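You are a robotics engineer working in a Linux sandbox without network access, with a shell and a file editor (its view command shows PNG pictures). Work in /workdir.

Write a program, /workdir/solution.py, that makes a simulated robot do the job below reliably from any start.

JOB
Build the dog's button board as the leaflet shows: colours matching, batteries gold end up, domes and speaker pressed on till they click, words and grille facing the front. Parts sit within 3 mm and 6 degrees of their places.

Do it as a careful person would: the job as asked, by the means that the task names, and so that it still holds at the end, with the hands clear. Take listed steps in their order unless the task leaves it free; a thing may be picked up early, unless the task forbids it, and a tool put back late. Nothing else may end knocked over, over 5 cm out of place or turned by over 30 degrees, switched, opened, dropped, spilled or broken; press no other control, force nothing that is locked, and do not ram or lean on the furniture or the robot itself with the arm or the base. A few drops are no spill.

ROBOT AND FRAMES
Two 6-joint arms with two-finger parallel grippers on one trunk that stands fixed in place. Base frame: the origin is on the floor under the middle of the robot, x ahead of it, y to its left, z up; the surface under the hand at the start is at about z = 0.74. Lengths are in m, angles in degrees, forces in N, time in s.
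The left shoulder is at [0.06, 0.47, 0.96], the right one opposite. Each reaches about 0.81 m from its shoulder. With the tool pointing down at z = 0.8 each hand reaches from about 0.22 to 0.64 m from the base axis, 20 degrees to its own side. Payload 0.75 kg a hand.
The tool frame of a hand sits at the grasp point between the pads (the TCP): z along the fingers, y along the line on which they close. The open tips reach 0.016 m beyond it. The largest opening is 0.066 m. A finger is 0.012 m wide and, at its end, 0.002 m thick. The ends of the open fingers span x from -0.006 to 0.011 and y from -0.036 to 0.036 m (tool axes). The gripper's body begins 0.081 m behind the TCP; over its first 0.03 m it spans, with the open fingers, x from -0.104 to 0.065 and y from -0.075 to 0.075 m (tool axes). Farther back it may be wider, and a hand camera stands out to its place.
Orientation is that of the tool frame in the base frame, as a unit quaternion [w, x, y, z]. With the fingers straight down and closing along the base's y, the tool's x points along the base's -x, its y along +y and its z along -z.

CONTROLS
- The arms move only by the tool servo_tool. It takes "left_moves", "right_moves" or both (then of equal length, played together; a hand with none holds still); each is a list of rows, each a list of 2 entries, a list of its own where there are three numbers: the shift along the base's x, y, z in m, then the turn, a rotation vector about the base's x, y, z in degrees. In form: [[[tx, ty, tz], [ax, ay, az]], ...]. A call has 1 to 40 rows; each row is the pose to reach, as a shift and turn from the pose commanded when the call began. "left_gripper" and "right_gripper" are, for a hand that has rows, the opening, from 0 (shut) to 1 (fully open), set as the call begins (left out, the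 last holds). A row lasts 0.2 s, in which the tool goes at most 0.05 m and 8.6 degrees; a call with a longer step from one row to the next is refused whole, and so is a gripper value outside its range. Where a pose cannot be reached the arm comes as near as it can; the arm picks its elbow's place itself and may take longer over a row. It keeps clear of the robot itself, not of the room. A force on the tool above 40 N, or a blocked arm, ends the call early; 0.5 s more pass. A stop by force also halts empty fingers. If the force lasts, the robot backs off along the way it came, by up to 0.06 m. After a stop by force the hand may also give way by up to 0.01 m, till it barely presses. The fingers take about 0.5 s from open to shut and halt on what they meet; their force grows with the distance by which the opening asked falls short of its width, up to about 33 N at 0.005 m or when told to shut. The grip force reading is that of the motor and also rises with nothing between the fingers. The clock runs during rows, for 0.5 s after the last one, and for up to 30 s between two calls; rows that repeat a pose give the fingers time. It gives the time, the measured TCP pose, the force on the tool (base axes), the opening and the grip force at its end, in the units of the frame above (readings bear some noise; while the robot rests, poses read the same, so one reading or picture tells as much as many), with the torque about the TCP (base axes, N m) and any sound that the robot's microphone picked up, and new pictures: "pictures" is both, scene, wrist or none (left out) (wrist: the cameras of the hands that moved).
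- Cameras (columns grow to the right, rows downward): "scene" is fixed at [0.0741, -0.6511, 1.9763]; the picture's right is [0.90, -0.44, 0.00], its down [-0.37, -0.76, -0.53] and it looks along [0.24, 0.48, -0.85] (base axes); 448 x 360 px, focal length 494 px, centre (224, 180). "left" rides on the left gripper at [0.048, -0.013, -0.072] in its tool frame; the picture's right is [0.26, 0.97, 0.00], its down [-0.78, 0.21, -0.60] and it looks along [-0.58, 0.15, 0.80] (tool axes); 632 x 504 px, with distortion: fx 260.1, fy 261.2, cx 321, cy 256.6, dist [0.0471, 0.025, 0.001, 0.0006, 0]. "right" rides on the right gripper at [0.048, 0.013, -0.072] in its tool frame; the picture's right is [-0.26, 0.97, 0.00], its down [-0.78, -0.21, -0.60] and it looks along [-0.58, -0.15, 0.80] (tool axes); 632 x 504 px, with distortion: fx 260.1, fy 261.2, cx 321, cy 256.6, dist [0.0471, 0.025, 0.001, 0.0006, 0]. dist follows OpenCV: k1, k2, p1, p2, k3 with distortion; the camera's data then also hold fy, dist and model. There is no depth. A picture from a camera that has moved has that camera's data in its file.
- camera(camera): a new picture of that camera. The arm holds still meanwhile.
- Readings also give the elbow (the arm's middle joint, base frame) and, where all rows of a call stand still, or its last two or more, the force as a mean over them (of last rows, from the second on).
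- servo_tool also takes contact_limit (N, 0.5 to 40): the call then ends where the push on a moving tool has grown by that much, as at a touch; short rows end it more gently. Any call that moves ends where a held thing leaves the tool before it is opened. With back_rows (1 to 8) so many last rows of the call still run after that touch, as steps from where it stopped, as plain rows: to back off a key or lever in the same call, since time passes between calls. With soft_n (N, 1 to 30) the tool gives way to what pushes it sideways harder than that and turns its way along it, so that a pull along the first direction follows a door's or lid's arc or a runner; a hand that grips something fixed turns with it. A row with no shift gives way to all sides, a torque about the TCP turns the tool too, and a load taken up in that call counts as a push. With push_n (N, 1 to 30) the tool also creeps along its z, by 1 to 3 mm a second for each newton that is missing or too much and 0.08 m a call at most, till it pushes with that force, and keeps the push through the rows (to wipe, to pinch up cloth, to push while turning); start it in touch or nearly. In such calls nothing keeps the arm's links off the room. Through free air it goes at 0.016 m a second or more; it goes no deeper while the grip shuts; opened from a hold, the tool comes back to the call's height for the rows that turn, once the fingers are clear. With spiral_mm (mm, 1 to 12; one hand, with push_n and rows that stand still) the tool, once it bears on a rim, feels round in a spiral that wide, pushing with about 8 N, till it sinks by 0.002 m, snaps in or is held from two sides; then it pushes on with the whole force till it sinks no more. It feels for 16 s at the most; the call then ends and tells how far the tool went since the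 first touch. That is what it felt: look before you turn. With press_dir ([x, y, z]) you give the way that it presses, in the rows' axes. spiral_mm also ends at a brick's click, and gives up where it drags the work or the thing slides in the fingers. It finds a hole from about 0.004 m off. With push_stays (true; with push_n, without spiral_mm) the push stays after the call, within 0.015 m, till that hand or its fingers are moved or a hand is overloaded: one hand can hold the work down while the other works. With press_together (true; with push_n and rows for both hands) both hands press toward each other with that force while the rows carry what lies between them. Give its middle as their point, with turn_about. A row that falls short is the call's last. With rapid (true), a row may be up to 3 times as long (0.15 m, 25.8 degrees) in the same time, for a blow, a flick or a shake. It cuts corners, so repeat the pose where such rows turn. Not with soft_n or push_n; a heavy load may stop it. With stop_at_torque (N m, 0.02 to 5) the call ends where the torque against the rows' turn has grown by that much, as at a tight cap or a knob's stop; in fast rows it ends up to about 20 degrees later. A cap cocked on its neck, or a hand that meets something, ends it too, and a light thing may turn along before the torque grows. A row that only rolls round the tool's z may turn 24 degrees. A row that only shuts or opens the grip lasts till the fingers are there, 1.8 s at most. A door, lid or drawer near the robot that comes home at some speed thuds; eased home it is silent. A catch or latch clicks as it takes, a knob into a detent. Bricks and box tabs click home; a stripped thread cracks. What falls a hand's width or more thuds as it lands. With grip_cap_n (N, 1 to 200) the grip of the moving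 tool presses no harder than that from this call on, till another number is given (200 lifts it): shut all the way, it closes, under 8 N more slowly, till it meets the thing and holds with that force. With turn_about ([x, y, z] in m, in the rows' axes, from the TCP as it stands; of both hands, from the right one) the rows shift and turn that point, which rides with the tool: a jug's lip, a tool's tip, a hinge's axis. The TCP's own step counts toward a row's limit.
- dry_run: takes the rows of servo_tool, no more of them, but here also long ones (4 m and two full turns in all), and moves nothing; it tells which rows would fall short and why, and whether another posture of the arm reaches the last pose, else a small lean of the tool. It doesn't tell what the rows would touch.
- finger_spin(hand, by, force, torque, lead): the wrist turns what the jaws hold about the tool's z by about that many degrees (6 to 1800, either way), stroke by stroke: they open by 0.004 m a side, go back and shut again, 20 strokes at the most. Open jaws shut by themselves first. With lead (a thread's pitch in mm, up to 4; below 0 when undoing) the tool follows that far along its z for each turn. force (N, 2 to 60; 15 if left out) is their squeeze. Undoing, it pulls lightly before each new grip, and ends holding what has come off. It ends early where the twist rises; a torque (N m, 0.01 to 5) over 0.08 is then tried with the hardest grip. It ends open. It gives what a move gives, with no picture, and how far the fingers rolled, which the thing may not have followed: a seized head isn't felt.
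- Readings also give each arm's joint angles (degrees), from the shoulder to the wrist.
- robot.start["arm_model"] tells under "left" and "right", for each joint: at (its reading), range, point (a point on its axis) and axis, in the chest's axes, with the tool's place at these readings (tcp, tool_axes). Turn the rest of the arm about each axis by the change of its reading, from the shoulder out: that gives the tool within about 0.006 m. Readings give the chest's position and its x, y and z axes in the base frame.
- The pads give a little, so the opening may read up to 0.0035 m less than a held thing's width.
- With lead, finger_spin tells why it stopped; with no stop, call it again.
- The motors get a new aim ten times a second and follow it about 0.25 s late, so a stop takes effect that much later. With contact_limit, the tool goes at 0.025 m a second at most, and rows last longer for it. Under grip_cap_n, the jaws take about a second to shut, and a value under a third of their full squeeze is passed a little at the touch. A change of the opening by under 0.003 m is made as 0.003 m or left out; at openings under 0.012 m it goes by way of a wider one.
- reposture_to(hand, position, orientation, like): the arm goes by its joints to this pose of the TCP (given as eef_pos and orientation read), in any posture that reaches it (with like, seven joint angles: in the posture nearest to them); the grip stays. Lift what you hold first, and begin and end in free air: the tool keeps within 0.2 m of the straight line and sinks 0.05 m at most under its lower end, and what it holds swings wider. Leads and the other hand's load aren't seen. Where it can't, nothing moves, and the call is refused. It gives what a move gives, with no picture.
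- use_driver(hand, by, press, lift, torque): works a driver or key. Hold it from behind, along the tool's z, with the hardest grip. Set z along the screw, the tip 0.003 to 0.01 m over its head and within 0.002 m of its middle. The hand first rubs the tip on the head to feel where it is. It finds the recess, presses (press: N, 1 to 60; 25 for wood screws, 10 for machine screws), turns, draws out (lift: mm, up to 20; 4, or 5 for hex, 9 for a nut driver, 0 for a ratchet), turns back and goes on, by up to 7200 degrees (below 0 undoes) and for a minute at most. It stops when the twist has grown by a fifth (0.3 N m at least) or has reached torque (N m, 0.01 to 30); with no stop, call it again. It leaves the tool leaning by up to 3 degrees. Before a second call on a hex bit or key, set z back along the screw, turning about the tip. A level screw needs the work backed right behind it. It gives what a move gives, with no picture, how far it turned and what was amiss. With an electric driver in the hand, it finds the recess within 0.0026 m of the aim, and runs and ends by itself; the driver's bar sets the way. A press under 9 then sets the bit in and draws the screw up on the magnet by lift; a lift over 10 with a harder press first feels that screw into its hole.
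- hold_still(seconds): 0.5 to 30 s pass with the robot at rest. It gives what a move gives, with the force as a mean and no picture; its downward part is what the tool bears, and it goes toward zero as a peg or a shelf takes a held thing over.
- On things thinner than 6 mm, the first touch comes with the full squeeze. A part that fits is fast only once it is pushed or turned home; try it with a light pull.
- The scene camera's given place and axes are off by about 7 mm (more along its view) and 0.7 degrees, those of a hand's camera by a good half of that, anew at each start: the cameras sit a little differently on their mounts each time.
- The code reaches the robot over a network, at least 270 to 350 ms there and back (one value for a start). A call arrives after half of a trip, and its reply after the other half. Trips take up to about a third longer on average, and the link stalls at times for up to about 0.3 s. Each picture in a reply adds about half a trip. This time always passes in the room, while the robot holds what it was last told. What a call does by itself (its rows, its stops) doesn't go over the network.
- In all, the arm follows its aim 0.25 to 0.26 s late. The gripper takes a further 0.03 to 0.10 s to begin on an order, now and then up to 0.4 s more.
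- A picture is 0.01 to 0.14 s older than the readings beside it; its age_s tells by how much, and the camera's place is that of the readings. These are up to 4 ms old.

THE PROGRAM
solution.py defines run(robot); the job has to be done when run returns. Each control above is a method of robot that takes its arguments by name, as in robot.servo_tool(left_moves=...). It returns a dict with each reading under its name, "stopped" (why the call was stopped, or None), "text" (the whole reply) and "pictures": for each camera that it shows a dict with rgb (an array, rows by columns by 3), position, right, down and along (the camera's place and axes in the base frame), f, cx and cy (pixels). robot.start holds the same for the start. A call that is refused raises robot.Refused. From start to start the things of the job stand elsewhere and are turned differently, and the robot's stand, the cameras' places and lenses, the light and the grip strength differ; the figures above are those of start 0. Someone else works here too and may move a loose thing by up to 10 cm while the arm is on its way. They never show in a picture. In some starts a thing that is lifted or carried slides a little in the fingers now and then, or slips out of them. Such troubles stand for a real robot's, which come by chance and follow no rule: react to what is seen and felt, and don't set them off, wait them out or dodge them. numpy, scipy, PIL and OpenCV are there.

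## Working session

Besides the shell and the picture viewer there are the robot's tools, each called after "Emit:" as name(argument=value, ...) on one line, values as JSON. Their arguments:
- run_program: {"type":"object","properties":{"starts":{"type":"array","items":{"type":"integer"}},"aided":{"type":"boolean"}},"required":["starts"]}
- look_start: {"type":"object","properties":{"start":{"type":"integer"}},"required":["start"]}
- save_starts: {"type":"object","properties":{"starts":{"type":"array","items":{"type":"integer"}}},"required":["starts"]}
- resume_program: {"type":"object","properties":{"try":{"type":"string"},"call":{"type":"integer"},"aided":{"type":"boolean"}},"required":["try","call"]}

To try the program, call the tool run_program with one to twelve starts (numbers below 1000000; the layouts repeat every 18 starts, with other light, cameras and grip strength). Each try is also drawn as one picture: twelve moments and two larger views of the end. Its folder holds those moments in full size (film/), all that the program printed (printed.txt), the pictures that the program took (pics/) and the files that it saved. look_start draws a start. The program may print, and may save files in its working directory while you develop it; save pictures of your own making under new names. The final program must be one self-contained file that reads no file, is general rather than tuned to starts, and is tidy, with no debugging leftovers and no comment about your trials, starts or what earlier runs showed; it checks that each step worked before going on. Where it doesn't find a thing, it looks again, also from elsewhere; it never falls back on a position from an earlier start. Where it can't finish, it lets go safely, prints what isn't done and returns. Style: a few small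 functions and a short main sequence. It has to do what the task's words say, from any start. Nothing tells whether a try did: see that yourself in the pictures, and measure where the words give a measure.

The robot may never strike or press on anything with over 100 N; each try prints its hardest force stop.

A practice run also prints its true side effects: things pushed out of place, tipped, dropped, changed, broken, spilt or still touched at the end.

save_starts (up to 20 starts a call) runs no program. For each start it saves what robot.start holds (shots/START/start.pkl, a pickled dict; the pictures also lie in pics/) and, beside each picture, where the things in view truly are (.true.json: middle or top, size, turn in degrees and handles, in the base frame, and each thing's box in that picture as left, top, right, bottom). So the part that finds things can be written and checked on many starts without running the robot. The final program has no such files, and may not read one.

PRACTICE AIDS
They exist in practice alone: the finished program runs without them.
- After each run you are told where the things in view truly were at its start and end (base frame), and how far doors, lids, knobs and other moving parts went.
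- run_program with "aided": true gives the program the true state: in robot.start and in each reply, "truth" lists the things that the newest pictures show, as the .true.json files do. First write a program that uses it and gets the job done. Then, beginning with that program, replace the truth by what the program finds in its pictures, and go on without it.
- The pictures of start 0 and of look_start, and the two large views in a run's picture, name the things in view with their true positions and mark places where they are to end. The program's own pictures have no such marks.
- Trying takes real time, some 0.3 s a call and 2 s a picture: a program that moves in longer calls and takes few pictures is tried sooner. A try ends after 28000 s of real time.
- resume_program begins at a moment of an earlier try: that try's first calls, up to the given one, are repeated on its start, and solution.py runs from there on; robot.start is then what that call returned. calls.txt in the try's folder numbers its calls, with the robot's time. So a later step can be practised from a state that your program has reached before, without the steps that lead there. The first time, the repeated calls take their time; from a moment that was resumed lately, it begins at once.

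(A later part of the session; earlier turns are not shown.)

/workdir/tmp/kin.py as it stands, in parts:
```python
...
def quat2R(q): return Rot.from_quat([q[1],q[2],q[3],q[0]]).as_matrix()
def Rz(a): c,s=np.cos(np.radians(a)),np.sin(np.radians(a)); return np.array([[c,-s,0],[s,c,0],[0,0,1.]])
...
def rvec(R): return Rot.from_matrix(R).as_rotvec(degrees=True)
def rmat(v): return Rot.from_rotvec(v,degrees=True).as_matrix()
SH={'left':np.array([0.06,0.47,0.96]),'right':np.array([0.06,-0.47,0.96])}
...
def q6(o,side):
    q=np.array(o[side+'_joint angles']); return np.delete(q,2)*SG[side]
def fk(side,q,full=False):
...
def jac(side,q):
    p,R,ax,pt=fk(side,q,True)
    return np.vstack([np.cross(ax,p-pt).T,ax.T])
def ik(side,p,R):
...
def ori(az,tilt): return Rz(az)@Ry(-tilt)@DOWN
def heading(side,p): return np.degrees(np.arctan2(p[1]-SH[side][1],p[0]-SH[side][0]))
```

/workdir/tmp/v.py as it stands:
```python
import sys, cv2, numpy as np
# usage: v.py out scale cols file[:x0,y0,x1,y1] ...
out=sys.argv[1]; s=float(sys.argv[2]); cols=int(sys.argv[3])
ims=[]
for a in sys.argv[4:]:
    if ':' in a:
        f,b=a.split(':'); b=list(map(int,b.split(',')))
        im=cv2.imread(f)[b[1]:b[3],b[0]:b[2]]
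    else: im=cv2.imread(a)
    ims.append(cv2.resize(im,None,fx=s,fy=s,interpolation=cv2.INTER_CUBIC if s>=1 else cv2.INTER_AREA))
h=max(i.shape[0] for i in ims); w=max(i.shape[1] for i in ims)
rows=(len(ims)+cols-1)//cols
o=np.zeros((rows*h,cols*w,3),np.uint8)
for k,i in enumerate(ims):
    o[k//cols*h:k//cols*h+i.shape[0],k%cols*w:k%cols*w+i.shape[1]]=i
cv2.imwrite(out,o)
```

```bash
cd /workdir; cat tmp/kin.py > tmp/exlib.py; cat >> tmp/exlib.py <<'E'
import pickle
LOG=[]
np.set_printoptions(precision=2,suppress=True,linewidth=200)
def ok(side,p,R,m=22):
    q=ik(side,np.array(p),R)
    return q is not None and m<q[2]<165 and -100<q[1]<66 and 8<q[4]<122 and abs(q[3])<170 and abs(q[5])<170
class H:
    def __init__(s,robot,side):
        s.r=robot;s.side=side
        s.p=np.array(robot.start[side+'_eef_pos']);s.R=quat2R(robot.start[side+'_orientation'])
    def path(s,poses,tag='',quiet=False,**kw):
        rows=[[list(p-s.p),list(rvec(R@s.R.T))] for p,R in poses]
        if 'grip' in kw: kw[s.side+'_gripper']=kw.pop('grip')
        o=s.r.servo_tool(**{s.side+'_moves':rows},**kw)
        s.p,s.R=poses[-1];s.last=o
        m=np.array(o[s.side+'_eef_pos']);Rm=quat2R(o[s.side+'_orientation'])
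        extra=[l for l in o['text'].split('\n') if not l.startswith(('left_','right_','chest','clock')) and 'joints allow' not in l]
        if not quiet: print(tag,s.side,'t',o['clock'],'cmd',s.p*1000,'err',(m-s.p)*1000,rvec(Rm@s.R.T),'F',o[s.side+'_force'],'open',o[s.side+'_opening'],o[s.side+'_gripper_force'],o['stopped'],extra)
        LOG.append(dict(side=s.side,cmd=(s.p.copy(),s.R.copy()),tag=tag,**o))
        return o
    def go(s,p,R=None,step=0.03,astep=7,hold=0,**kw):
        R=s.R if R is None else R
        d=np.array(p)-s.p; rv=rvec(R@s.R.T)
        n=int(max(1,np.ceil(np.linalg.norm(d)/step),np.ceil(np.linalg.norm(rv)/astep)))
        return s.path([(s.p+d*min(k/n,1),rmat(rv*min(k/n,1))@s.R) for k in range(1,n+1+hold)],**kw)
    def goj(s,p,R,hold=0,**kw):
        q0=ik(s.side,s.p,s.R);q1=ik(s.side,np.array(p),R)
        n=int(max(1,np.ceil(np.linalg.norm(p-s.p)/0.03),np.ceil(np.abs(q1-q0).max()/6),np.ceil(np.linalg.norm(rvec(R@s.R.T))/6)))
        return s.path([fk(s.side,q0+(q1-q0)*min(k/n,1)) for k in range(1,n+1+hold)],**kw)
def dump(): pickle.dump(LOG,open('log.pkl','wb'))
CAM={'left':(np.array([48.3,-12.75,-73.93])/1000,rmat([-31.11,-23.96,72.45])),'right':(np.array([48.35,12.75,-71.48])/1000,rmat([-25.65,-33.39,100.81]))}
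def proj(side,p,R,X):
    c=p+R@CAM[side][0];Y=(X-c)@(R@CAM[side][1])
    return Y[:,:2]/Y[:,2:]*260+[321,256],Y[:,2]
def vis(side,uv):
    u,v=uv.T
    if side=='left':u=642-u
    return (u>30)&(u<600)&(v>25)&((v<165)|((u>265)&(u<385+(v-200)*0.5)&(v<400))|((u<265)&(v<200)))
E
cat tmp/exlib.py > solution.py; cat >> solution.py <<'E'
def run(robot):
    T=robot.start['truth'];b=np.array(T[0]['centre'])
    S=np.array([[b[0]+dx,b[1]+dy,0.75] for dx in(-0.06,0.015) for dy in (-0.075,0,0.075)])
    A={s:H(robot,s) for s in('left','right')}
    rng=np.random.default_rng(int(b[0]*1000))
    park=lambda s:A[s].go(SH[s]+[0.3,0,0.06],ori(0,0))
    park('left');park('right')
    for s in A:
        a=A[s];n=0
        for it in range(200000):
            p=np.array([b[0]+rng.uniform(-0.2,0.04),b[1]+rng.uniform(-0.2,0.25)*(1 if s=='left' else -1),rng.uniform(0.82,0.96)])
            R=ori(heading(s,p)+rng.uniform(-70,70),rng.uniform(-10,45))@Rz(rng.choice([0,0,0,60,-60,120,-120])*1.)
            if p[0]>b[0] and p[2]<0.88: continue
            if not ok(s,p,R): continue
            uv,z=proj(s,p,R,S)
            if (vis(s,uv)&(z>0.05)).sum()<5: continue
            if np.linalg.norm(rvec(R@a.R.T))>100: continue
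            a.goj(p,R,hold=1,pictures='wrist',tag='cal');n+=1
            if n==28:break
        p=np.array([b[0]-0.15,b[1]+(0.15 if s=='left' else -0.15),0.95])
        a.goj(p,ori(heading(s,p),0))
        for g in (1,0.8,0.5,0.25,0,1):
            a.go(p,grip=g,hold=4,pictures='wrist',tag='fing')
        # friction test
        for k in range(30):
            a.go(a.p+rng.normal(0,0.004,3),rmat(rng.normal(0,1,3))@a.R,hold=1,tag='fric',quiet=True)
        for k in range(3): a.go(a.p,hold=5,tag='hold')
        park(s)
    dump()
E
```

```text
(no output)
```

Emit:
run_program(starts=[0,3,11,13], aided=true)

```text
start 0: the program ran to its end; ended at 357 s after 140 calls; force stops 0; side effects: none; picture: runs/003_start0/film.png
truly, at the start (base frame, m): button board middle [0.52, -0.01, 0.749], turned -90.0 degrees; red button base middle [0.528, 0.161, 0.75], turned -83.0 degrees; short battery middle [0.423, 0.262, 0.753], turned 5.0 degrees; yellow button base middle [0.413, 0.175, 0.75], turned -7.0 degrees; short battery middle [0.322, 0.044, 0.753], turned -102.0 degrees; blue button base middle [0.66, 0.317, 0.75], turned -119.0 degrees; short battery middle [0.464, 0.242, 0.753], turned -163.0 degrees; green button base middle [0.536, 0.253, 0.75], turned -150.0 degrees; short battery middle [0.342, 0.262, 0.753], turned -103.0 degrees; orange button base middle [0.384, 0.379, 0.75], turned 113.0 degrees; short battery middle [0.47, 0.168, 0.753], turned -21.0 degrees; purple button base middle [0.561, 0.341, 0.75], turned -2.0 degrees; short battery middle [0.365, -0.192, 0.753], turned 132.0 degrees; red dome middle [0.428, -0.309, 0.751], turned -78.0 degrees; yellow dome middle [0.632, -0.312, 0.751], turned -115.0 degrees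; blue dome middle [0.428, -0.189, 0.751], turned -79.0 degrees
truly, at the end (base frame, m): button board middle [0.52, -0.01, 0.749], turned -90.0 degrees; red button base middle [0.528, 0.161, 0.75], turned -83.0 degrees; short battery middle [0.423, 0.262, 0.753], turned 5.0 degrees; yellow button base middle [0.413, 0.175, 0.75], turned -7.0 degrees; short battery middle [0.322, 0.044, 0.753], turned -102.0 degrees; blue button base middle [0.66, 0.317, 0.75], turned -119.0 degrees; short battery middle [0.464, 0.242, 0.753], turned -163.0 degrees; green button base middle [0.536, 0.253, 0.75], turned -150.0 degrees; short battery middle [0.342, 0.262, 0.753], turned -103.0 degrees; orange button base middle [0.384, 0.379, 0.75], turned 113.0 degrees; short battery middle [0.47, 0.168, 0.753], turned -21.0 degrees; purple button base middle [0.561, 0.341, 0.75], turned -2.0 degrees; short battery middle [0.365, -0.192, 0.753], turned 132.0 degrees; red dome middle [0.428, -0.309, 0.751], turned -78.0 degrees; yellow dome middle [0.632, -0.312, 0.751], turned -115.0 degrees; blue dome middle [0.428, -0.189, 0.751], turned -79.0 degrees
pen 0.0659 0.1 None []
cal right t 263.1 cmd [ 397.92 -246.41  868.1 ] err [-4.72 -0.19 -5.8 ] [-0.14  2.57  1.32] F [7.8, 1.3, -2.5] open 0.0659 0.1 None []
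cal right t 267.5 cmd [383.05  -9.34 949.4 ] err [-0.85 -2.56 -1.  ] [0.23 1.14 0.19] F [-7.4, -10.7, -3.0] open 0.0659 0.0 None []
cal right t 271.3 cmd [ 370.11 -255.21  943.23] err [-1.51 -0.09 -4.53] [0.15 1.6  1.14] F [6.0, 3.7, -0.7] open 0.0659 0.1 None []
cal right t 276.6 cmd [437.75  37.08 858.68] err [-1.75 -3.98 -1.88] [-0.15  0.15  0.63] F [-6.8, -13.5, 0.5] open 0.0659 0.1 None []
cal right t 281.9 cmd [ 485.17 -198.39  852.9 ] err [ -4.47  -2.01 -15.7 ] [-0.77  2.84 -0.15] F [6.6, 4.4, -3.5] open 0.0659 0.1 None []
cal right t 284.5 cmd [ 335.46 -195.72  896.95] err [-0.26 -1.18 -6.15] [-0.9   2.27  0.07] F [4.9, 5.9, -0.8] open 0.0659 0.1 None []
cal right t 288.8 cmd [ 331.84 -244.29  942.33] err [ 0.36  1.09 -4.43] [-0.39  0.27  0.17] F [5.3, 4.6, -0.9] open 0.0659 0.1 None []
cal right t 294.8 cmd [ 329.13 -184.44  924.4 ] err [-1.93 -0.46  5.6 ] [0.18 0.89 0.85] F [-1.7, -1.1, 2.2] open 0.0659 0.1 None []
 right t 299.0 cmd [ 370. -160.  950.] err [-2.2 -3.8  1.4] [0.78 0.82 0.18] F [-5.7, -6.7, -2.0] open 0.0659 0.1 None []
fing right t 300.8 cmd [ 370. -160.  950.] err [-2.  -3.4  1.7] [0.72 0.67 0.18] F [-5.2, -4.5, -0.5] open 0.0659 0.0 None []
fing right t 303.0 cmd [ 370. -160.  950.] err [-1.7 -3.1  1.9] [0.5  0.58 0.18] F [-5.2, -5.1, -1.0] open 0.0529 0.2 None []
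fing right t 305.1 cmd [ 370. -160.  950.] err [-2.1 -2.6  1.8] [0.72 0.67 0.03] F [-2.1, -1.5, 0.6] open 0.0331 0.1 None []
fing right t 307.3 cmd [ 370. -160.  950.] err [-1.6 -2.8  2. ] [0.5  0.58 0.18] F [-5.6, -6.1, -1.4] open 0.0169 0.1 None []
fing right t 309.4 cmd [ 370. -160.  950.] err [-1.9 -2.2  1.9] [0.72 0.67 0.03] F [-2.3, -2.5, -0.1] open 0.0 25.9 None []
fing right t 311.8 cmd [ 370. -160.  950.] err [-2.  -2.   1.7] [0.72 0.67 0.03] F [0.3, 0.0, 1.6] open 0.0659 0.0 None []
hold right t 350.1 cmd [ 381.53 -142.    963.06] err [-1.73 -1.5  -9.16] [-0.71  1.66  0.28] F [-1.3, -0.7, -2.4] open 0.0659 0.0 None []
hold right t 352.1 cmd [ 381.53 -142.    963.06] err [-1.53 -1.2  -8.46] [-0.57  1.6   0.31] F [0.7, -0.7, -1.7] open 0.0659 0.1 None []
hold right t 354.1 cmd [ 381.53 -142.    963.06] err [-1.13 -1.3  -7.66] [-0.46  1.64  0.32] F [0.6, 1.4, -1.6] open 0.0659 0.0 None []
 right t 357.3 cmd [ 360. -470. 1020.] err [-1.8  2.4 -6.8] [0.69 1.38 0.11] F [1.0, 1.4, -4.5] open 0.0659 0.0 None []

start 3: the program ran to its end; ended at 342 s after 140 calls; force stops 0; side effects: none; picture: runs/003_start3/film.png
truly, at the start (base frame, m): button board middle [0.405, 0.094, 0.749], turned -89.0 degrees; red button base middle [0.241, 0.332, 0.75], turned -115.0 degrees; short battery middle [0.418, 0.335, 0.753], turned 8.0 degrees; yellow button base middle [0.394, 0.271, 0.75], turned -89.0 degrees; short battery middle [0.258, 0.268, 0.753], turned 64.0 degrees; blue button base middle [0.637, 0.383, 0.75], turned 69.0 degrees; short battery middle [0.216, -0.046, 0.753], turned -36.0 degrees; green button base middle [0.493, 0.437, 0.75], turned 111.0 degrees; short battery middle [0.357, -0.217, 0.753], turned -92.0 degrees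; orange button base middle [0.276, 0.485, 0.75], turned -162.0 degrees; short battery middle [0.206, -0.162, 0.753], turned 171.0 degrees; purple button base middle [0.327, 0.378, 0.75], turned -113.0 degrees; short battery middle [0.312, -0.066, 0.753], turned -100.0 degrees; red dome middle [0.297, -0.216, 0.751], turned -80.0 degrees; yellow dome middle [0.551, -0.203, 0.751], turned -96.0 degrees; blue dome middle [0.328, -0.129, 0.751], turned -75.0 degrees
truly, at the end (base frame, m): button board middle [0.405, 0.094, 0.749], turned -89.0 degrees; red button base middle [0.241, 0.332, 0.75], turned -115.0 degrees; short battery middle [0.418, 0.335, 0.753], turned 8.0 degrees; yellow button base middle [0.394, 0.271, 0.75], turned -89.0 degrees; short battery middle [0.258, 0.268, 0.753], turned 64.0 degrees; blue button base middle [0.637, 0.383, 0.75], turned 69.0 degrees; short battery middle [0.216, -0.046, 0.753], turned -36.0 degrees; green button base middle [0.493, 0.437, 0.75], turned 111.0 degrees; short battery middle [0.357, -0.217, 0.753], turned -92.0 degrees; orange button base middle [0.276, 0.485, 0.75], turned -162.0 degrees; short battery middle [0.206, -0.162, 0.753], turned 171.0 degrees; purple button base middle [0.327, 0.378, 0.75], turned -113.0 degrees; short battery middle [0.312, -0.066, 0.753], turned -100.0 degrees; red dome middle [0.297, -0.216, 0.751], turned -80.0 degrees; yellow dome middle [0.551, -0.203, 0.751], turned -96.0 degrees; blue dome middle [0.328, -0.129, 0.751], turned -75.0 degrees
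8] F [4.0, 9.9, -2.4] open 0.066 0.0 None []
cal right t 248.9 cmd [247.01   7.77 958.26] err [ -2.51  -2.97 -19.46] [-2.01  0.87 -0.18] F [-0.5, -2.2, -4.5] open 0.066 0.0 None []
cal right t 250.9 cmd [232.09  45.47 851.33] err [-1.19 -1.47  4.07] [ 0.67 -0.27  0.26] F [1.6, 3.3, 3.4] open 0.066 0.1 None []
cal right t 255.5 cmd [314.25 -67.09 868.97] err [ -2.35  -1.61 -12.67] [-1.22  1.87  0.01] F [5.5, 7.9, -2.2] open 0.066 0.1 None []
cal right t 258.8 cmd [ 439.1  -127.46  938.48] err [ -2.1   -1.04 -13.78] [-0.71  2.82  0.91] F [8.4, 5.1, -0.8] open 0.066 0.1 None []
cal right t 265.3 cmd [323.71 -68.13 909.03] err [ 0.39 -1.67 -9.83] [-1.2   1.11  0.24] F [3.5, 7.2, -1.6] open 0.066 0.1 None []
cal right t 267.8 cmd [235.26 -46.56 958.6 ] err [ -0.16  -3.84 -12.7 ] [-1.64  0.89  0.  ] F [-0.2, -1.7, -3.9] open 0.066 0.2 None []
cal right t 271.2 cmd [303.51  15.2  863.31] err [-1.21  0.2   5.49] [ 0.71 -0.07 -0.16] F [2.3, 1.5, 2.1] open 0.066 0.0 None []
cal right t 275.6 cmd [367.23  18.78 837.  ] err [-3.73 -4.08 -0.3 ] [-0.42  1.8  -0.04] F [-8.1, -11.9, -0.6] open 0.066 0.1 None []
 right t 278.5 cmd [255. -56. 950.] err [  1.8   1.8 -10.9] [-0.96  1.29  0.06] F [5.2, 9.9, 0.4] open 0.066 0.1 None []
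fing right t 280.5 cmd [255. -56. 950.] err [  0.8   1.1 -10.6] [-0.89  1.2   0.15] F [3.7, 7.7, 0.1] open 0.066 0.2 None []
fing right t 282.6 cmd [255. -56. 950.] err [  0.6   0.8 -10.6] [-1.15  1.17  0.06] F [5.0, 8.3, -0.1] open 0.053 0.1 None []
fing right t 284.9 cmd [255. -56. 950.] err [ -0.2   0.2 -10.9] [-0.96  1.29 -0.1 ] F [3.4, 9.9, 1.2] open 0.033 0.1 None []
fing right t 287.2 cmd [255. -56. 950.] err [ -0.2  -0.6 -10.5] [-1.05  1.23 -0.1 ] F [2.4, 4.0, -0.9] open 0.017 0.1 None []
fing right t 289.6 cmd [255. -56. 950.] err [ -0.6  -0.4 -10.1] [-1.05  1.23 -0.1 ] F [2.1, 3.9, -0.3] open 0.0 26.0 None []
fing right t 292.1 cmd [255. -56. 950.] err [-0.8 -0.1 -9.6] [-0.96  1.29 -0.1 ] F [2.9, 5.5, -0.5] open 0.066 0.0 None []
hold right t 333.8 cmd [253.88 -56.06 914.77] err [ 0.72 -1.64 -0.87] [-0.11  0.65 -0.33] F [2.4, 4.8, 1.8] open 0.066 0.1 None []
hold right t 335.9 cmd [253.88 -56.06 914.77] err [ 0.62 -1.94 -1.17] [-0.28  0.69 -0.42] F [2.1, 3.4, 1.0] open 0.066 0.1 None []
hold right t 338.0 cmd [253.88 -56.06 914.77] err [ 0.72 -1.84 -1.47] [-0.28  0.69 -0.42] F [0.9, 2.7, 0.8] open 0.066 0.0 None []
 right t 341.9 cmd [ 360. -470. 1020.] err [-1.4  3.1 -0.4] [ 0.57  0.92 -0.11] F [-2.7, 0.3, -5.1] open 0.066 0.1 None []

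start 11: the program ran to its end; ended at 355 s after 140 calls; force stops 0; side effects: none; picture: runs/003_start11/film.png
truly, at the start (base frame, m): button board middle [0.466, -0.005, 0.749], turned -89.0 degrees; red button base middle [0.52, 0.201, 0.75], turned -97.0 degrees; short battery middle [0.311, 0.231, 0.753], turned 154.0 degrees; yellow button base middle [0.436, 0.225, 0.75], turned -83.0 degrees; short battery middle [0.309, 0.175, 0.753], turned 123.0 degrees; blue button base middle [0.559, 0.291, 0.75], turned 102.0 degrees; short battery middle [0.262, -0.123, 0.753], turned 126.0 degrees; green button base middle [0.648, 0.279, 0.75], turned -107.0 degrees; short battery middle [0.357, 0.151, 0.753], turned -102.0 degrees; orange button base middle [0.47, 0.349, 0.75], turned 88.0 degrees; short battery middle [0.253, -0.264, 0.753], turned -83.0 degrees; purple button base middle [0.364, 0.353, 0.75], turned 84.0 degrees; short battery middle [0.27, 0.035, 0.753], turned 82.0 degrees; red dome middle [0.372, -0.293, 0.751], turned -79.0 degrees; yellow dome middle [0.619, -0.307, 0.751], turned -108.0 degrees; blue dome middle [0.374, -0.209, 0.751], turned 7.0 degrees
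truly, at the end (base frame, m): button board middle [0.466, -0.005, 0.749], turned -89.0 degrees; red button base middle [0.52, 0.201, 0.75], turned -97.0 degrees; short battery middle [0.311, 0.231, 0.753], turned 154.0 degrees; yellow button base middle [0.436, 0.225, 0.75], turned -83.0 degrees; short battery middle [0.309, 0.175, 0.753], turned 123.0 degrees; blue button base middle [0.559, 0.291, 0.75], turned 102.0 degrees; short battery middle [0.262, -0.123, 0.753], turned 126.0 degrees; green button base middle [0.648, 0.279, 0.75], turned -107.0 degrees; short battery middle [0.357, 0.151, 0.753], turned -102.0 degrees; orange button base middle [0.47, 0.349, 0.75], turned 88.0 degrees; purple button base middle [0.364, 0.353, 0.75], turned 84.0 degrees; short battery middle [0.27, 0.035, 0.753], turned 82.0 degrees; red dome middle [0.372, -0.293, 0.751], turned -79.0 degrees; yellow dome middle [0.619, -0.307, 0.751], turned -108.0 degrees; blue dome middle [0.374, -0.209, 0.751], turned 7.0 degrees; green dome middle [0.488, -0.318, 0.751], turned -36.0 degrees
l right t 266.3 cmd [ 359.38 -122.98  890.7 ] err [ -2.48  -0.42 -12.3 ] [-1.03  1.94  0.26] F [4.5, 5.4, -1.7] open 0.0661 0.0 None []
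cal right t 268.6 cmd [ 298.03 -250.21  927.99] err [-1.53  1.11 -2.39] [0.16 1.25 0.19] F [3.7, 4.9, -1.6] open 0.0661 0.1 None []
cal right t 273.6 cmd [ 391.27 -166.69  905.24] err [-3.97 -2.11  1.76] [-0.79  1.61  0.56] F [-4.9, -3.7, 0.3] open 0.0661 0.1 None []
cal right t 277.7 cmd [ 358.17 -236.87  896.26] err [-0.17 -2.93 -3.66] [-1.    2.51  0.05] F [5.4, 4.9, -1.2] open 0.0661 0.1 None []
cal right t 281.9 cmd [ 371.55 -186.67  892.85] err [-2.65 -1.53  2.95] [-0.78  1.37  0.38] F [-4.9, -3.2, 0.0] open 0.0661 0.1 None []
cal right t 284.6 cmd [325.87 -81.7  902.35] err [-1.57 -4.6   1.35] [-1.19  1.67  0.32] F [0.7, -1.3, 1.0] open 0.0661 0.1 None []
cal right t 287.1 cmd [ 446.5  -156.58  951.62] err [-3.4  -1.12  1.58] [-0.28  1.59  0.83] F [-5.6, -5.7, -1.5] open 0.0661 0.1 None []
cal right t 290.6 cmd [ 375.25 -177.7   843.15] err [-1.25  1.    3.05] [0.48 0.78 0.62] F [-0.3, -0.1, 1.7] open 0.0661 0.0 None []
 right t 293.5 cmd [ 316. -155.  950.] err [ -0.4  -2.7 -12.6] [-0.78  1.91  0.18] F [0.9, 0.7, -3.1] open 0.0661 0.0 None []
fing right t 295.3 cmd [ 316. -155.  950.] err [ -0.6  -1.9 -11.2] [-0.79  1.66  0.03] F [0.5, 0.6, -4.5] open 0.0661 0.0 None []
fing right t 297.6 cmd [ 316. -155.  950.] err [-0.3 -1.6 -9.6] [-0.79  1.66  0.03] F [-0.4, -0.3, -4.5] open 0.0528 0.1 None []
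fing right t 299.9 cmd [ 316. -155.  950.] err [-0.5 -1.7 -9.2] [-0.79  1.66  0.03] F [2.9, 2.9, -1.3] open 0.0331 0.1 None []
fing right t 302.1 cmd [ 316. -155.  950.] err [-0.5 -1.6 -8.7] [-0.64  1.6   0.03] F [2.2, 2.9, -1.5] open 0.0171 0.1 None []
fing right t 304.4 cmd [ 316. -155.  950.] err [-0.5 -1.5 -8.3] [-0.59  1.5   0.03] F [3.4, 3.0, -0.8] open 0.0 25.7 None []
fing right t 306.8 cmd [ 316. -155.  950.] err [-0.5 -1.5 -7.9] [-0.59  1.5   0.03] F [3.0, 4.2, -1.6] open 0.0657 0.2 None []
hold right t 347.7 cmd [ 306.17 -177.26  984.59] err [ 0.03 -0.44 -2.09] [-0.28  0.75  0.31] F [-1.5, -1.1, -2.6] open 0.0657 0.0 None []
hold right t 349.8 cmd [ 306.17 -177.26  984.59] err [ 0.53 -0.34 -1.89] [-0.23  0.64  0.31] F [-1.9, 0.2, -1.7] open 0.0657 0.0 None []
hold right t 351.9 cmd [ 306.17 -177.26  984.59] err [ 0.73 -0.24 -1.59] [-0.23  0.64  0.31] F [0.3, -0.8, -1.7] open 0.0657 0.2 None []
 right t 354.7 cmd [ 360. -470. 1020.] err [-1.3  2.  -3.6] [0.92 1.49 0.23] F [1.4, 0.5, -3.5] open 0.0657 0.0 None []

start 13: the program ran to its end; ended at 356 s after 140 calls; force stops 0; side effects: none; picture: runs/003_start13/film.png
truly, at the start (base frame, m): button board middle [0.52, 0.04, 0.749], turned -90.0 degrees; red button base middle [0.587, 0.274, 0.75], turned -116.0 degrees; short battery middle [0.358, 0.292, 0.753], turned -2.0 degrees; yellow button base middle [0.645, 0.386, 0.75], turned 1.0 degrees; short battery middle [0.39, -0.091, 0.753], turned 159.0 degrees; blue button base middle [0.729, 0.306, 0.75], turned -165.0 degrees; short battery middle [0.423, 0.257, 0.753], turned -78.0 degrees; green button base middle [0.484, 0.327, 0.75], turned 84.0 degrees; short battery middle [0.3, 0.116, 0.753], turned 128.0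 degrees; orange button base middle [0.572, 0.377, 0.75], turned 7.0 degrees; short battery middle [0.319, 0.007, 0.753], turned 98.0 degrees; purple button base middle [0.389, 0.379, 0.75], turned 21.0 degrees; short battery middle [0.381, 0.071, 0.757], turned 91.0 degrees; red dome middle [0.417, -0.277, 0.751], turned -56.0 degrees; yellow dome middle [0.653, -0.259, 0.751], turned -111.0 degrees; blue dome middle [0.43, -0.159, 0.751], turned -79.0 degrees
truly, at the end (base frame, m): button board middle [0.52, 0.04, 0.749], turned -90.0 degrees; red button base middle [0.587, 0.274, 0.75], turned -116.0 degrees; short battery middle [0.358, 0.292, 0.753], turned -2.0 degrees; yellow button base middle [0.645, 0.386, 0.75], turned 1.0 degrees; short battery middle [0.39, -0.091, 0.753], turned 159.0 degrees; blue button base middle [0.729, 0.306, 0.75], turned -165.0 degrees; short battery middle [0.423, 0.257, 0.753], turned -78.0 degrees; green button base middle [0.484, 0.327, 0.75], turned 84.0 degrees; short battery middle [0.3, 0.116, 0.753], turned 128.0 degrees; orange button base middle [0.572, 0.377, 0.75], turned 7.0 degrees; short battery middle [0.319, 0.007, 0.753], turned 98.0 degrees; purple button base middle [0.389, 0.379, 0.75], turned 21.0 degrees; short battery middle [0.381, 0.071, 0.757], turned 91.0 degrees; red dome middle [0.417, -0.277, 0.751], turned -56.0 degrees; yellow dome middle [0.653, -0.259, 0.751], turned -111.0 degrees; blue dome middle [0.43, -0.159, 0.751], turned -79.0 degrees
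2] open 0.066 0.0 None []
cal right t 269.2 cmd [419.18 -22.3  902.32] err [ -0.88  -2.8  -19.72] [-0.86  1.31  0.06] F [9.5, 8.1, -1.4] open 0.066 0.0 None []
cal right t 271.9 cmd [ 365.5  -147.91  882.94] err [ -2.5   -5.09 -10.04] [-0.13  1.79 -0.44] F [7.0, 7.4, -2.6] open 0.066 0.1 None []
cal right t 274.5 cmd [431.73 -43.96 836.45] err [-2.33 -7.64 -1.65] [-0.17  1.84  0.2 ] F [-5.6, -6.9, 1.0] open 0.066 0.0 None []
cal right t 277.2 cmd [ 435.11 -105.36  882.9 ] err [-3.41 -2.34 -1.1 ] [0.13 1.07 0.13] F [-9.1, -7.9, -0.9] open 0.066 0.1 None []
cal right t 280.0 cmd [372.52  44.36 908.8 ] err [-1.92 -6.66 -2.4 ] [-0.25  1.43  0.41] F [-5.4, -11.2, -1.6] open 0.066 0.1 None []
cal right t 283.2 cmd [461.2  -42.85 912.23] err [ -2.7   -1.95 -20.23] [-1.12  2.69  0.73] F [10.5, 8.1, -1.4] open 0.066 0.0 None []
cal right t 287.7 cmd [342.23 -67.88 882.9 ] err [ -1.03  -3.32 -13.5 ] [-1.04  1.02 -0.62] F [7.0, 6.1, -2.4] open 0.066 0.2 None []
cal right t 290.4 cmd [396.73 -96.02 903.72] err [ -2.23  -1.28 -13.02] [-1.38  1.2  -0.1 ] F [5.1, 4.6, -2.4] open 0.066 0.0 None []
 right t 294.6 cmd [ 370. -110.  950.] err [-0.3 -3.7  1.1] [ 0.74  0.59 -0.6 ] F [-6.6, -7.4, -2.1] open 0.066 0.1 None []
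fing right t 296.4 cmd [ 370. -110.  950.] err [-0.2 -3.7  1.8] [ 0.63  0.54 -0.24] F [-5.9, -7.9, -1.9] open 0.066 0.1 None []
fing right t 298.7 cmd [ 370. -110.  950.] err [-0.5 -3.6  1.9] [ 0.54  0.75 -0.24] F [-5.9, -7.0, -2.3] open 0.053 0.1 None []
fing right t 301.0 cmd [ 370. -110.  950.] err [-0.2 -3.2  1.9] [ 0.59  0.65 -0.24] F [-1.3, -1.0, 1.7] open 0.0329 0.1 None []
fing right t 303.2 cmd [ 370. -110.  950.] err [-0.1 -2.6  1.5] [ 0.63  0.54 -0.24] F [-1.1, -0.1, 0.4] open 0.017 0.1 None []
fing right t 305.5 cmd [ 370. -110.  950.] err [-0.3 -3.6  1.2] [ 0.28  0.76 -0.24] F [-3.4, -4.6, 0.3] open 0.0 25.7 None []
fing right t 307.9 cmd [ 370. -110.  950.] err [ 0.  -3.1  1.1] [ 0.43  0.7  -0.24] F [-1.1, -1.2, 0.8] open 0.066 0.0 None []
hold right t 348.6 cmd [ 388.15 -113.24  946.75] err [-0.55 -0.96  0.85] [0.2  1.08 0.01] F [2.1, 2.6, 2.0] open 0.066 0.1 None []
hold right t 350.7 cmd [ 388.15 -113.24  946.75] err [-0.05 -0.96 -1.15] [0.3  0.87 0.06] F [4.2, 3.5, 1.6] open 0.066 0.1 None []
hold right t 352.8 cmd [ 388.15 -113.24  946.75] err [-0.35 -1.06 -1.55] [0.25 0.98 0.16] F [2.9, 2.3, 0.7] open 0.066 0.0 None []
 right t 356.2 cmd [ 360. -470. 1020.] err [-0.1  4.5 -2.8] [0.46 1.15 0.34] F [1.2, -0.6, -3.9] open 0.066 0.1 None []
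```

```bash
cd /workdir; cat > tmp/an1.py <<'E'
import sys;sys.path.insert(0,'tmp')
from kin import *
import pickle
np.set_printoptions(precision=2,suppress=True,linewidth=200)
for st in (0,3,11,13):
    L=pickle.load(open(f'runs/003_start{st}/log.pkl','rb'))
    for side in('left','right'):
        l=[o for o in L if o['side']==side]
        qc=np.array([ik(side,*o['cmd']) for o in l]);qm=np.array([q6(o,side) for o in l])
        e=qc-qm;d=np.diff(qc,axis=0,prepend=qc[:1])
        cal=np.array([o['tag']=='cal' for o in l])
        print(st,side)
        for j in range(6):
            a=e[cal&(d[:,j]>4),j];b=e[cal&(d[:,j]<-4),j]
            print('  j',j,'up %.2f sd %.2f  down %.2f sd %.2f  band %.2f mid %.2f'%(a.mean(),a.std(),b.mean(),b.std(),(a.mean()-b.mean())/2,(a.mean()+b.mean())/2)) if st in(0,3) else None
        if st==0 and side=='right':
            for o,a,b,c in zip(l,d,e,np.diff(qm,axis=0,prepend=qm[:1])):
                if o['tag'] in('fric','hold','fing'): 
                    J=jac(side,q6(o,side));tau=J.T@np.r_[o[side+'_force'],o[side+'_moment']]
                    print(o['tag'],a,c,b,tau)
E
python3 tmp/an1.py; ls runs/003_start0/pics | tail -20
```

```text
0 left
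  j 0 up -0.23 sd 0.26  down -0.44 sd 0.26  band 0.11 mid -0.33
  j 1 up 0.51 sd 0.57  down -1.44 sd 0.48  band 0.97 mid -0.46
  j 2 up 0.70 sd 0.90  down -0.43 sd 1.17  band 0.56 mid 0.14
  j 3 up 1.99 sd 1.23  down -0.12 sd 1.66  band 1.06 mid 0.94
  j 4 up -0.98 sd 1.24  down -1.42 sd 1.34  band 0.22 mid -1.20
  j 5 up -0.69 sd 1.86  down -1.21 sd 1.63  band 0.26 mid -0.95
0 right
  j 0 up 0.37 sd 0.25  down 0.19 sd 0.37  band 0.09 mid 0.28
  j 1 up 0.39 sd 0.78  down -1.75 sd 0.57  band 1.07 mid -0.68
  j 2 up 0.61 sd 0.69  down -0.70 sd 1.57  band 0.66 mid -0.04
  j 3 up 0.08 sd 1.92  down -1.10 sd 1.03  band 0.59 mid -0.51
  j 4 up -0.51 sd 1.41  down -1.12 sd 1.21  band 0.31 mid -0.81
  j 5 up 0.81 sd 1.00  down -0.18 sd 2.37  band 0.50 mid 0.32
fing [-0. -0.  0.  0. -0. -0.] [ 0.1  0.  -0.1 -0.1  0.   0.2] [ 0.6   0.66 -0.65 -1.   -0.01  1.  ] [ 0.22  0.21  1.99  0.15  1.31 -0.01]
fing [0. 0. 0. 0. 0. 0.] [ 0.1  0.  -0.1 -0.2  0.1  0.2] [ 0.5   0.66 -0.55 -0.8  -0.11  0.8 ] [ 0.02  0.34  2.15  0.06  1.3  -0.  ]
fing [0. 0. 0. 0. 0. 0.] [0.  0.1 0.  0.2 0.  0. ] [ 0.5   0.56 -0.55 -1.   -0.11  0.8 ] [ 0.19 -0.12  0.65  0.04  0.63 -0.01]
fing [0. 0. 0. 0. 0. 0.] [ 0.   0.  -0.1 -0.2  0.1  0. ] [ 0.5   0.56 -0.45 -0.8  -0.21  0.8 ] [-0.14  0.49  2.51 -0.04  1.47 -0.02]
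fing [0. 0. 0. 0. 0. 0.] [ 0.   0.1 -0.1  0.2  0.   0. ] [ 0.5   0.46 -0.35 -1.   -0.21  0.8 ] [-0.06  0.18  1.07 -0.07  0.78  0.  ]
fing [0. 0. 0. 0. 0. 0.] [ 0.   0.   0.   0.1 -0.1  0. ] [ 0.5   0.46 -0.35 -1.1  -0.11  0.8 ] [-0.09 -0.54 -0.36 -0.11  0.12  0.  ]
fric [-0.8   1.21 -1.42  1.29  1.61 -0.92] [-0.5  1.  -1.1  0.9  1.6 -0.8] [ 0.2   0.67 -0.66 -0.71 -0.1   0.68] [ 0.11  0.8   2.99 -0.05  1.66  0.03]
fric [ 0.56  1.43 -3.05 -0.54  2.32  1.66] [ 0.2  1.4 -3.  -0.4  2.2  1.4] [ 0.57  0.71 -0.71 -0.85  0.02  0.93] [-0.18  0.76  2.95 -0.09  1.71  0.01]
fric [-0.14  0.54  0.04 -0.61 -1.7  -0.94] [ 0.   0.7 -0.2 -0.4 -1.  -0.3] [ 0.43  0.55 -0.47 -1.06 -0.67  0.29] [-0.07  0.67  2.75  0.04  1.88  0.02]
fric [ 0.61  1.47 -2.51 -0.75  2.11  0.43] [ 0.4  1.3 -2.2 -0.8  1.3  0.1] [ 0.64  0.72 -0.77 -1.01  0.13  0.62] [-0.25  0.72  2.89 -0.09  1.72 -0.02]
fric [-0.16 -0.98  0.73  0.79 -0.04 -0.28] [0.1 0.  0.  0.2 0.2 0.1] [ 0.38 -0.26 -0.05 -0.41 -0.11  0.24] [-0.1   0.27  0.04 -0.1  -0.23  0.  ]
fric [-0.13 -1.19  2.14 -0.29 -1.55  0.99] [-0.1  0.   1.5  0.2 -1.   0.1] [ 0.35 -1.45  0.59 -0.9  -0.66  1.13] [-0.18 -0.24 -2.61 -0.13 -1.72 -0.  ]
fric [ 1.12 -1.18  2.58 -2.15 -2.13  0.43] [ 0.8 -1.1  3.  -2.  -2.5  0.4] [ 0.66 -1.52  0.17 -1.04 -0.29  1.16] [-0.06 -0.02 -2.75 -0.02 -1.91  0.01]
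fric [ 0.45 -0.8   0.72 -0.68  0.03  1.92] [ 0.6 -0.6  0.3 -0.9  0.   2.4] [ 0.51 -1.72  0.59 -0.82 -0.26  0.68] [-0.12 -0.3  -3.23 -0.08 -2.38 -0.04]
fric [-0.89 -1.14  1.14  0.   -0.52 -1.46] [-0.7 -1.   1.1  0.2  0.  -1.3] [ 0.32 -1.87  0.63 -1.02 -0.78  0.52] [-0.24 -0.18 -2.79 -0.15 -1.84 -0.01]
fric [-0.09 -0.58 -0.51 -1.03  0.18 -0.78] [-0.1 -0.9  0.1 -0.9 -0.1 -0.8] [ 0.32 -1.55  0.02 -1.15 -0.5   0.54] [ 0.18  0.78 -0.95  0.12 -0.97  0.01]
fric [-0.25  0.29  0.04 -0.78 -1.79 -0.84] [-0.2  0.   0.  -0.6 -1.2 -0.9] [ 0.27 -1.25  0.06 -1.33 -1.09  0.6 ] [0.13 1.37 0.87 0.13 0.11 0.02]
fric [ 1.   -0.35  0.53 -0.6  -1.56  2.71] [ 0.6 -0.1  0.2 -0.8 -2.1  1.9] [ 0.67 -1.51  0.39 -1.13 -0.55  1.41] [ 0.27 -0.16 -3.    0.03 -1.99  0.01]
fric [ 0.33  0.23  0.34 -1.85 -0.83  1.78] [ 0.4  0.   0.6 -1.8 -1.2  2.1] [ 0.61 -1.27  0.14 -1.18 -0.18  1.1 ] [-0.04 -0.25 -3.01 -0.16 -1.97 -0.01]
fric [ 0.47 -0.84  2.68  0.13 -3.03  2.  ] [ 0.5 -0.6  2.7 -0.1 -2.9  1.8] [ 0.58 -1.51  0.11 -0.95 -0.31  1.29] [ 0.06 -0.02 -2.68 -0.08 -1.76  0.  ]
fric [ 1.55  1.96 -3.06 -2.02  1.33  2.08] [ 1.6  0.  -2.3 -1.9  1.   2.5] [ 0.53  0.45 -0.64 -1.07  0.02  0.87] [-0.74  1.22  3.11 -0.05  1.59  0.02]
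fric [-0.5   0.29  0.12  1.64 -1.17  0.59] [-0.1  0.1  0.   1.4 -0.6  0.3] [ 0.13  0.64 -0.52 -0.83 -0.55  1.17] [ 0.01 -0.05  1.87  0.04  1.53 -0.02]
fric [ 0.87  0.    0.06 -0.83  0.73  1.28] [ 0.3  0.  -0.1 -0.3  0.2  1. ] [ 0.69  0.64 -0.36 -1.36 -0.02  1.44] [-0.37  0.11  1.47 -0.07  0.9  -0.01]
fric [-0.29  0.29 -0.67 -0.91 -0.94  1.52] [ 0.1  0.2 -0.2 -1.2 -0.9  2. ] [ 0.3   0.73 -0.83 -1.07 -0.06  0.96] [-0.44  0.36  2.44  0.04  1.76  0.01]
fric [ 0.64  0.69 -1.27 -1.35  0.37  2.2 ] [ 0.4  0.7 -1.3 -1.1  0.   1.7] [ 0.54  0.72 -0.79 -1.33  0.31  1.46] [-0.38  0.67  2.87  0.09  1.74 -0.02]
fric [ 0.76 -0.47  0.93 -1.89  0.63  0.14] [ 0.8  0.  -0.1 -2.2  0.8  0.7] [ 0.5   0.25  0.24 -1.02  0.14  0.9 ] [-0.53 -0.54 -0.93 -0.25 -0.57 -0.01]
fric [-0.71 -0.11 -0.49  0.67 -0.46 -0.85] [-0.4  0.   0.   0.4 -0.1 -0.4] [ 0.19  0.14 -0.25 -0.76 -0.22  0.45] [ 0.03  0.38  1.44  0.11  1.01 -0.  ]
fric [ 0.9  -1.14  2.54 -2.32 -2.51  1.51] [ 0.6  0.   2.  -1.8 -2.6  0.7] [ 0.48 -1.    0.29 -1.28 -0.13  1.26] [ 0.11  0.16 -2.41 -0.13 -1.65  0.03]
fric [ 0.79 -0.24 -0.09 -0.83  0.27 -0.56] [ 0.7  0.   0.1 -0.9  0.1 -0.2] [ 0.57 -1.25  0.1  -1.21  0.04  0.9 ] [ 0.38  0.37 -1.25  0.12 -1.22  0.06]
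fric [-0.44  0.53 -1.4   0.48  1.18  0.05] [ 0.   0.  -0.4  0.   0.8  0. ] [ 0.13 -0.72 -0.9  -0.73  0.42  0.96] [ 0.15  1.68  2.25  0.3   0.74 -0.04]
fric [ 0.28 -0.16  1.17 -0.52  0.04  0.48] [0.  0.  0.  0.  0.8 0.2] [ 0.41 -0.88  0.26 -1.25 -0.33  1.24] [ 0.33  0.61  0.2   0.24 -0.27  0.01]
fric [ 0.7  -0.26  0.34 -0.59  0.67  0.92] [ 0.4 -0.1  0.3 -0.6  0.   1. ] [ 0.71 -1.03  0.31 -1.24  0.34  1.16] [ 0.38 -0.16 -2.35 -0.04 -1.74  0.04]
fric [-0.14  0.71 -0.94 -0.4   0.49 -1.52] [ 0.1  0.   0.  -0.4  0.3 -1.2] [ 0.47 -0.32 -0.63 -1.23  0.53  0.84] [-0.18  1.45  1.72  0.24  0.46  0.04]
fric [ 1.62 -0.55 -0.48 -2.77  1.09  1.07] [ 1.6  0.  -0.4 -2.9  1.4  0.9] [ 0.48 -0.87 -0.71 -1.1   0.22  1.01] [-0.18  1.65  1.96  0.31  0.51 -0.  ]
fric [-0.21 -1.92  2.99 -0.85 -2.   -0.14] [ 0.  -1.3  1.9 -0.9 -1.5  0. ] [ 0.27 -1.49  0.38 -1.05 -0.28  0.87] [ 0.54 -0.15 -3.06 -0.16 -1.98  0.03]
fric [ 0.28  0.52 -1.02  0.43  0.08  0.9 ] [ 0.2  0.  -0.3  0.1  0.   0.6] [ 0.35 -0.97 -0.34 -0.72 -0.2   1.17] [0.09 1.24 1.5  0.25 0.44 0.  ]
hold [0. 0. 0. 0. 0. 0.] [ 0.   0.  -0.2  0.4  0.   0. ] [ 0.35 -0.97 -0.14 -1.12 -0.2   1.17] [ 0.23  1.06  1.07  0.21  0.25 -0.02]
hold [0. 0. 0. 0. 0. 0.] [ 0.  -0.1 -0.1  0.   0.   0. ] [ 0.35 -0.87 -0.04 -1.12 -0.2   1.17] [-0.48  0.75  0.54 -0.09  0.06  0.03]
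hold [0. 0. 0. 0. 0. 0.] [ 0.   0.  -0.1  0.   0.   0. ] [ 0.35 -0.87  0.06 -1.12 -0.2   1.17] [ 0.29  0.71  0.08  0.1  -0.3  -0.04]
3 left
  j 0 up -0.27 sd 0.32  down -0.37 sd 0.32  band 0.05 mid -0.32
  j 1 up 0.50 sd 0.61  down -0.97 sd 0.58  band 0.74 mid -0.23
  j 2 up 0.78 sd 0.49  down -0.06 sd 0.66  band 0.42 mid 0.36
  j 3 up 1.08 sd 0.43  down 0.45 sd 0.40  band 0.31 mid 0.76
  j 4 up -0.95 sd 0.86  down -1.36 sd 1.05  band 0.20 mid -1.16
  j 5 up -0.54 sd 0.51  down -0.91 sd 0.45  band 0.19 mid -0.72
3 right
  j 0 up 0.34 sd 0.33  down 0.19 sd 0.22  band 0.08 mid 0.27
  j 1 up 0.41 sd 0.48  down -1.63 sd 0.63  band 1.02 mid -0.61
  j 2 up 0.28 sd 0.72  down -0.60 sd 0.90  band 0.44 mid -0.16
  j 3 up -0.46 sd 0.68  down -1.21 sd 1.18  band 0.38 mid -0.83
  j 4 up -0.56 sd 1.07  down -0.78 sd 1.28  band 0.11 mid -0.67
  j 5 up 0.72 sd 1.00  down 0.56 sd 1.13  band 0.08 mid 0.64
11 left
11 right
13 left
13 right
127_right.json
127_right.png
128_right.json
128_right.png
129_right.json
129_right.png
131_right.json
131_right.png
133_right.json
133_right.png
134_right.json
134_right.png
135_right.json
135_right.png
137_right.json
137_right.png
138_right.json
138_right.png
139_right.json
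139_right.png
```

```bash
cd /workdir; python3 - <<'E'
import pickle,cv2,numpy as np
L=pickle.load(open('runs/003_start11/log.pkl','rb'))
l=[o for o in L if o['tag']=='cal' and o['side']=='right']
ims=[o['pictures']['right']['rgb'][:,:,::-1] for o in l[:12]]
cv2.imwrite('tmp/a.png',cv2.resize(np.vstack([np.hstack(ims[i:i+4]) for i in (0,4,8)]),None,fx=0.78,fy=0.78,interpolation=cv2.INTER_AREA))
E
python3 tmp/v.py tmp/b.png 3 2 runs/002_start0/pics/007_right.png:150,130,480,390 runs/002_start0/pics/025_left.png:170,100,500,360
```

```text
(no output)
```

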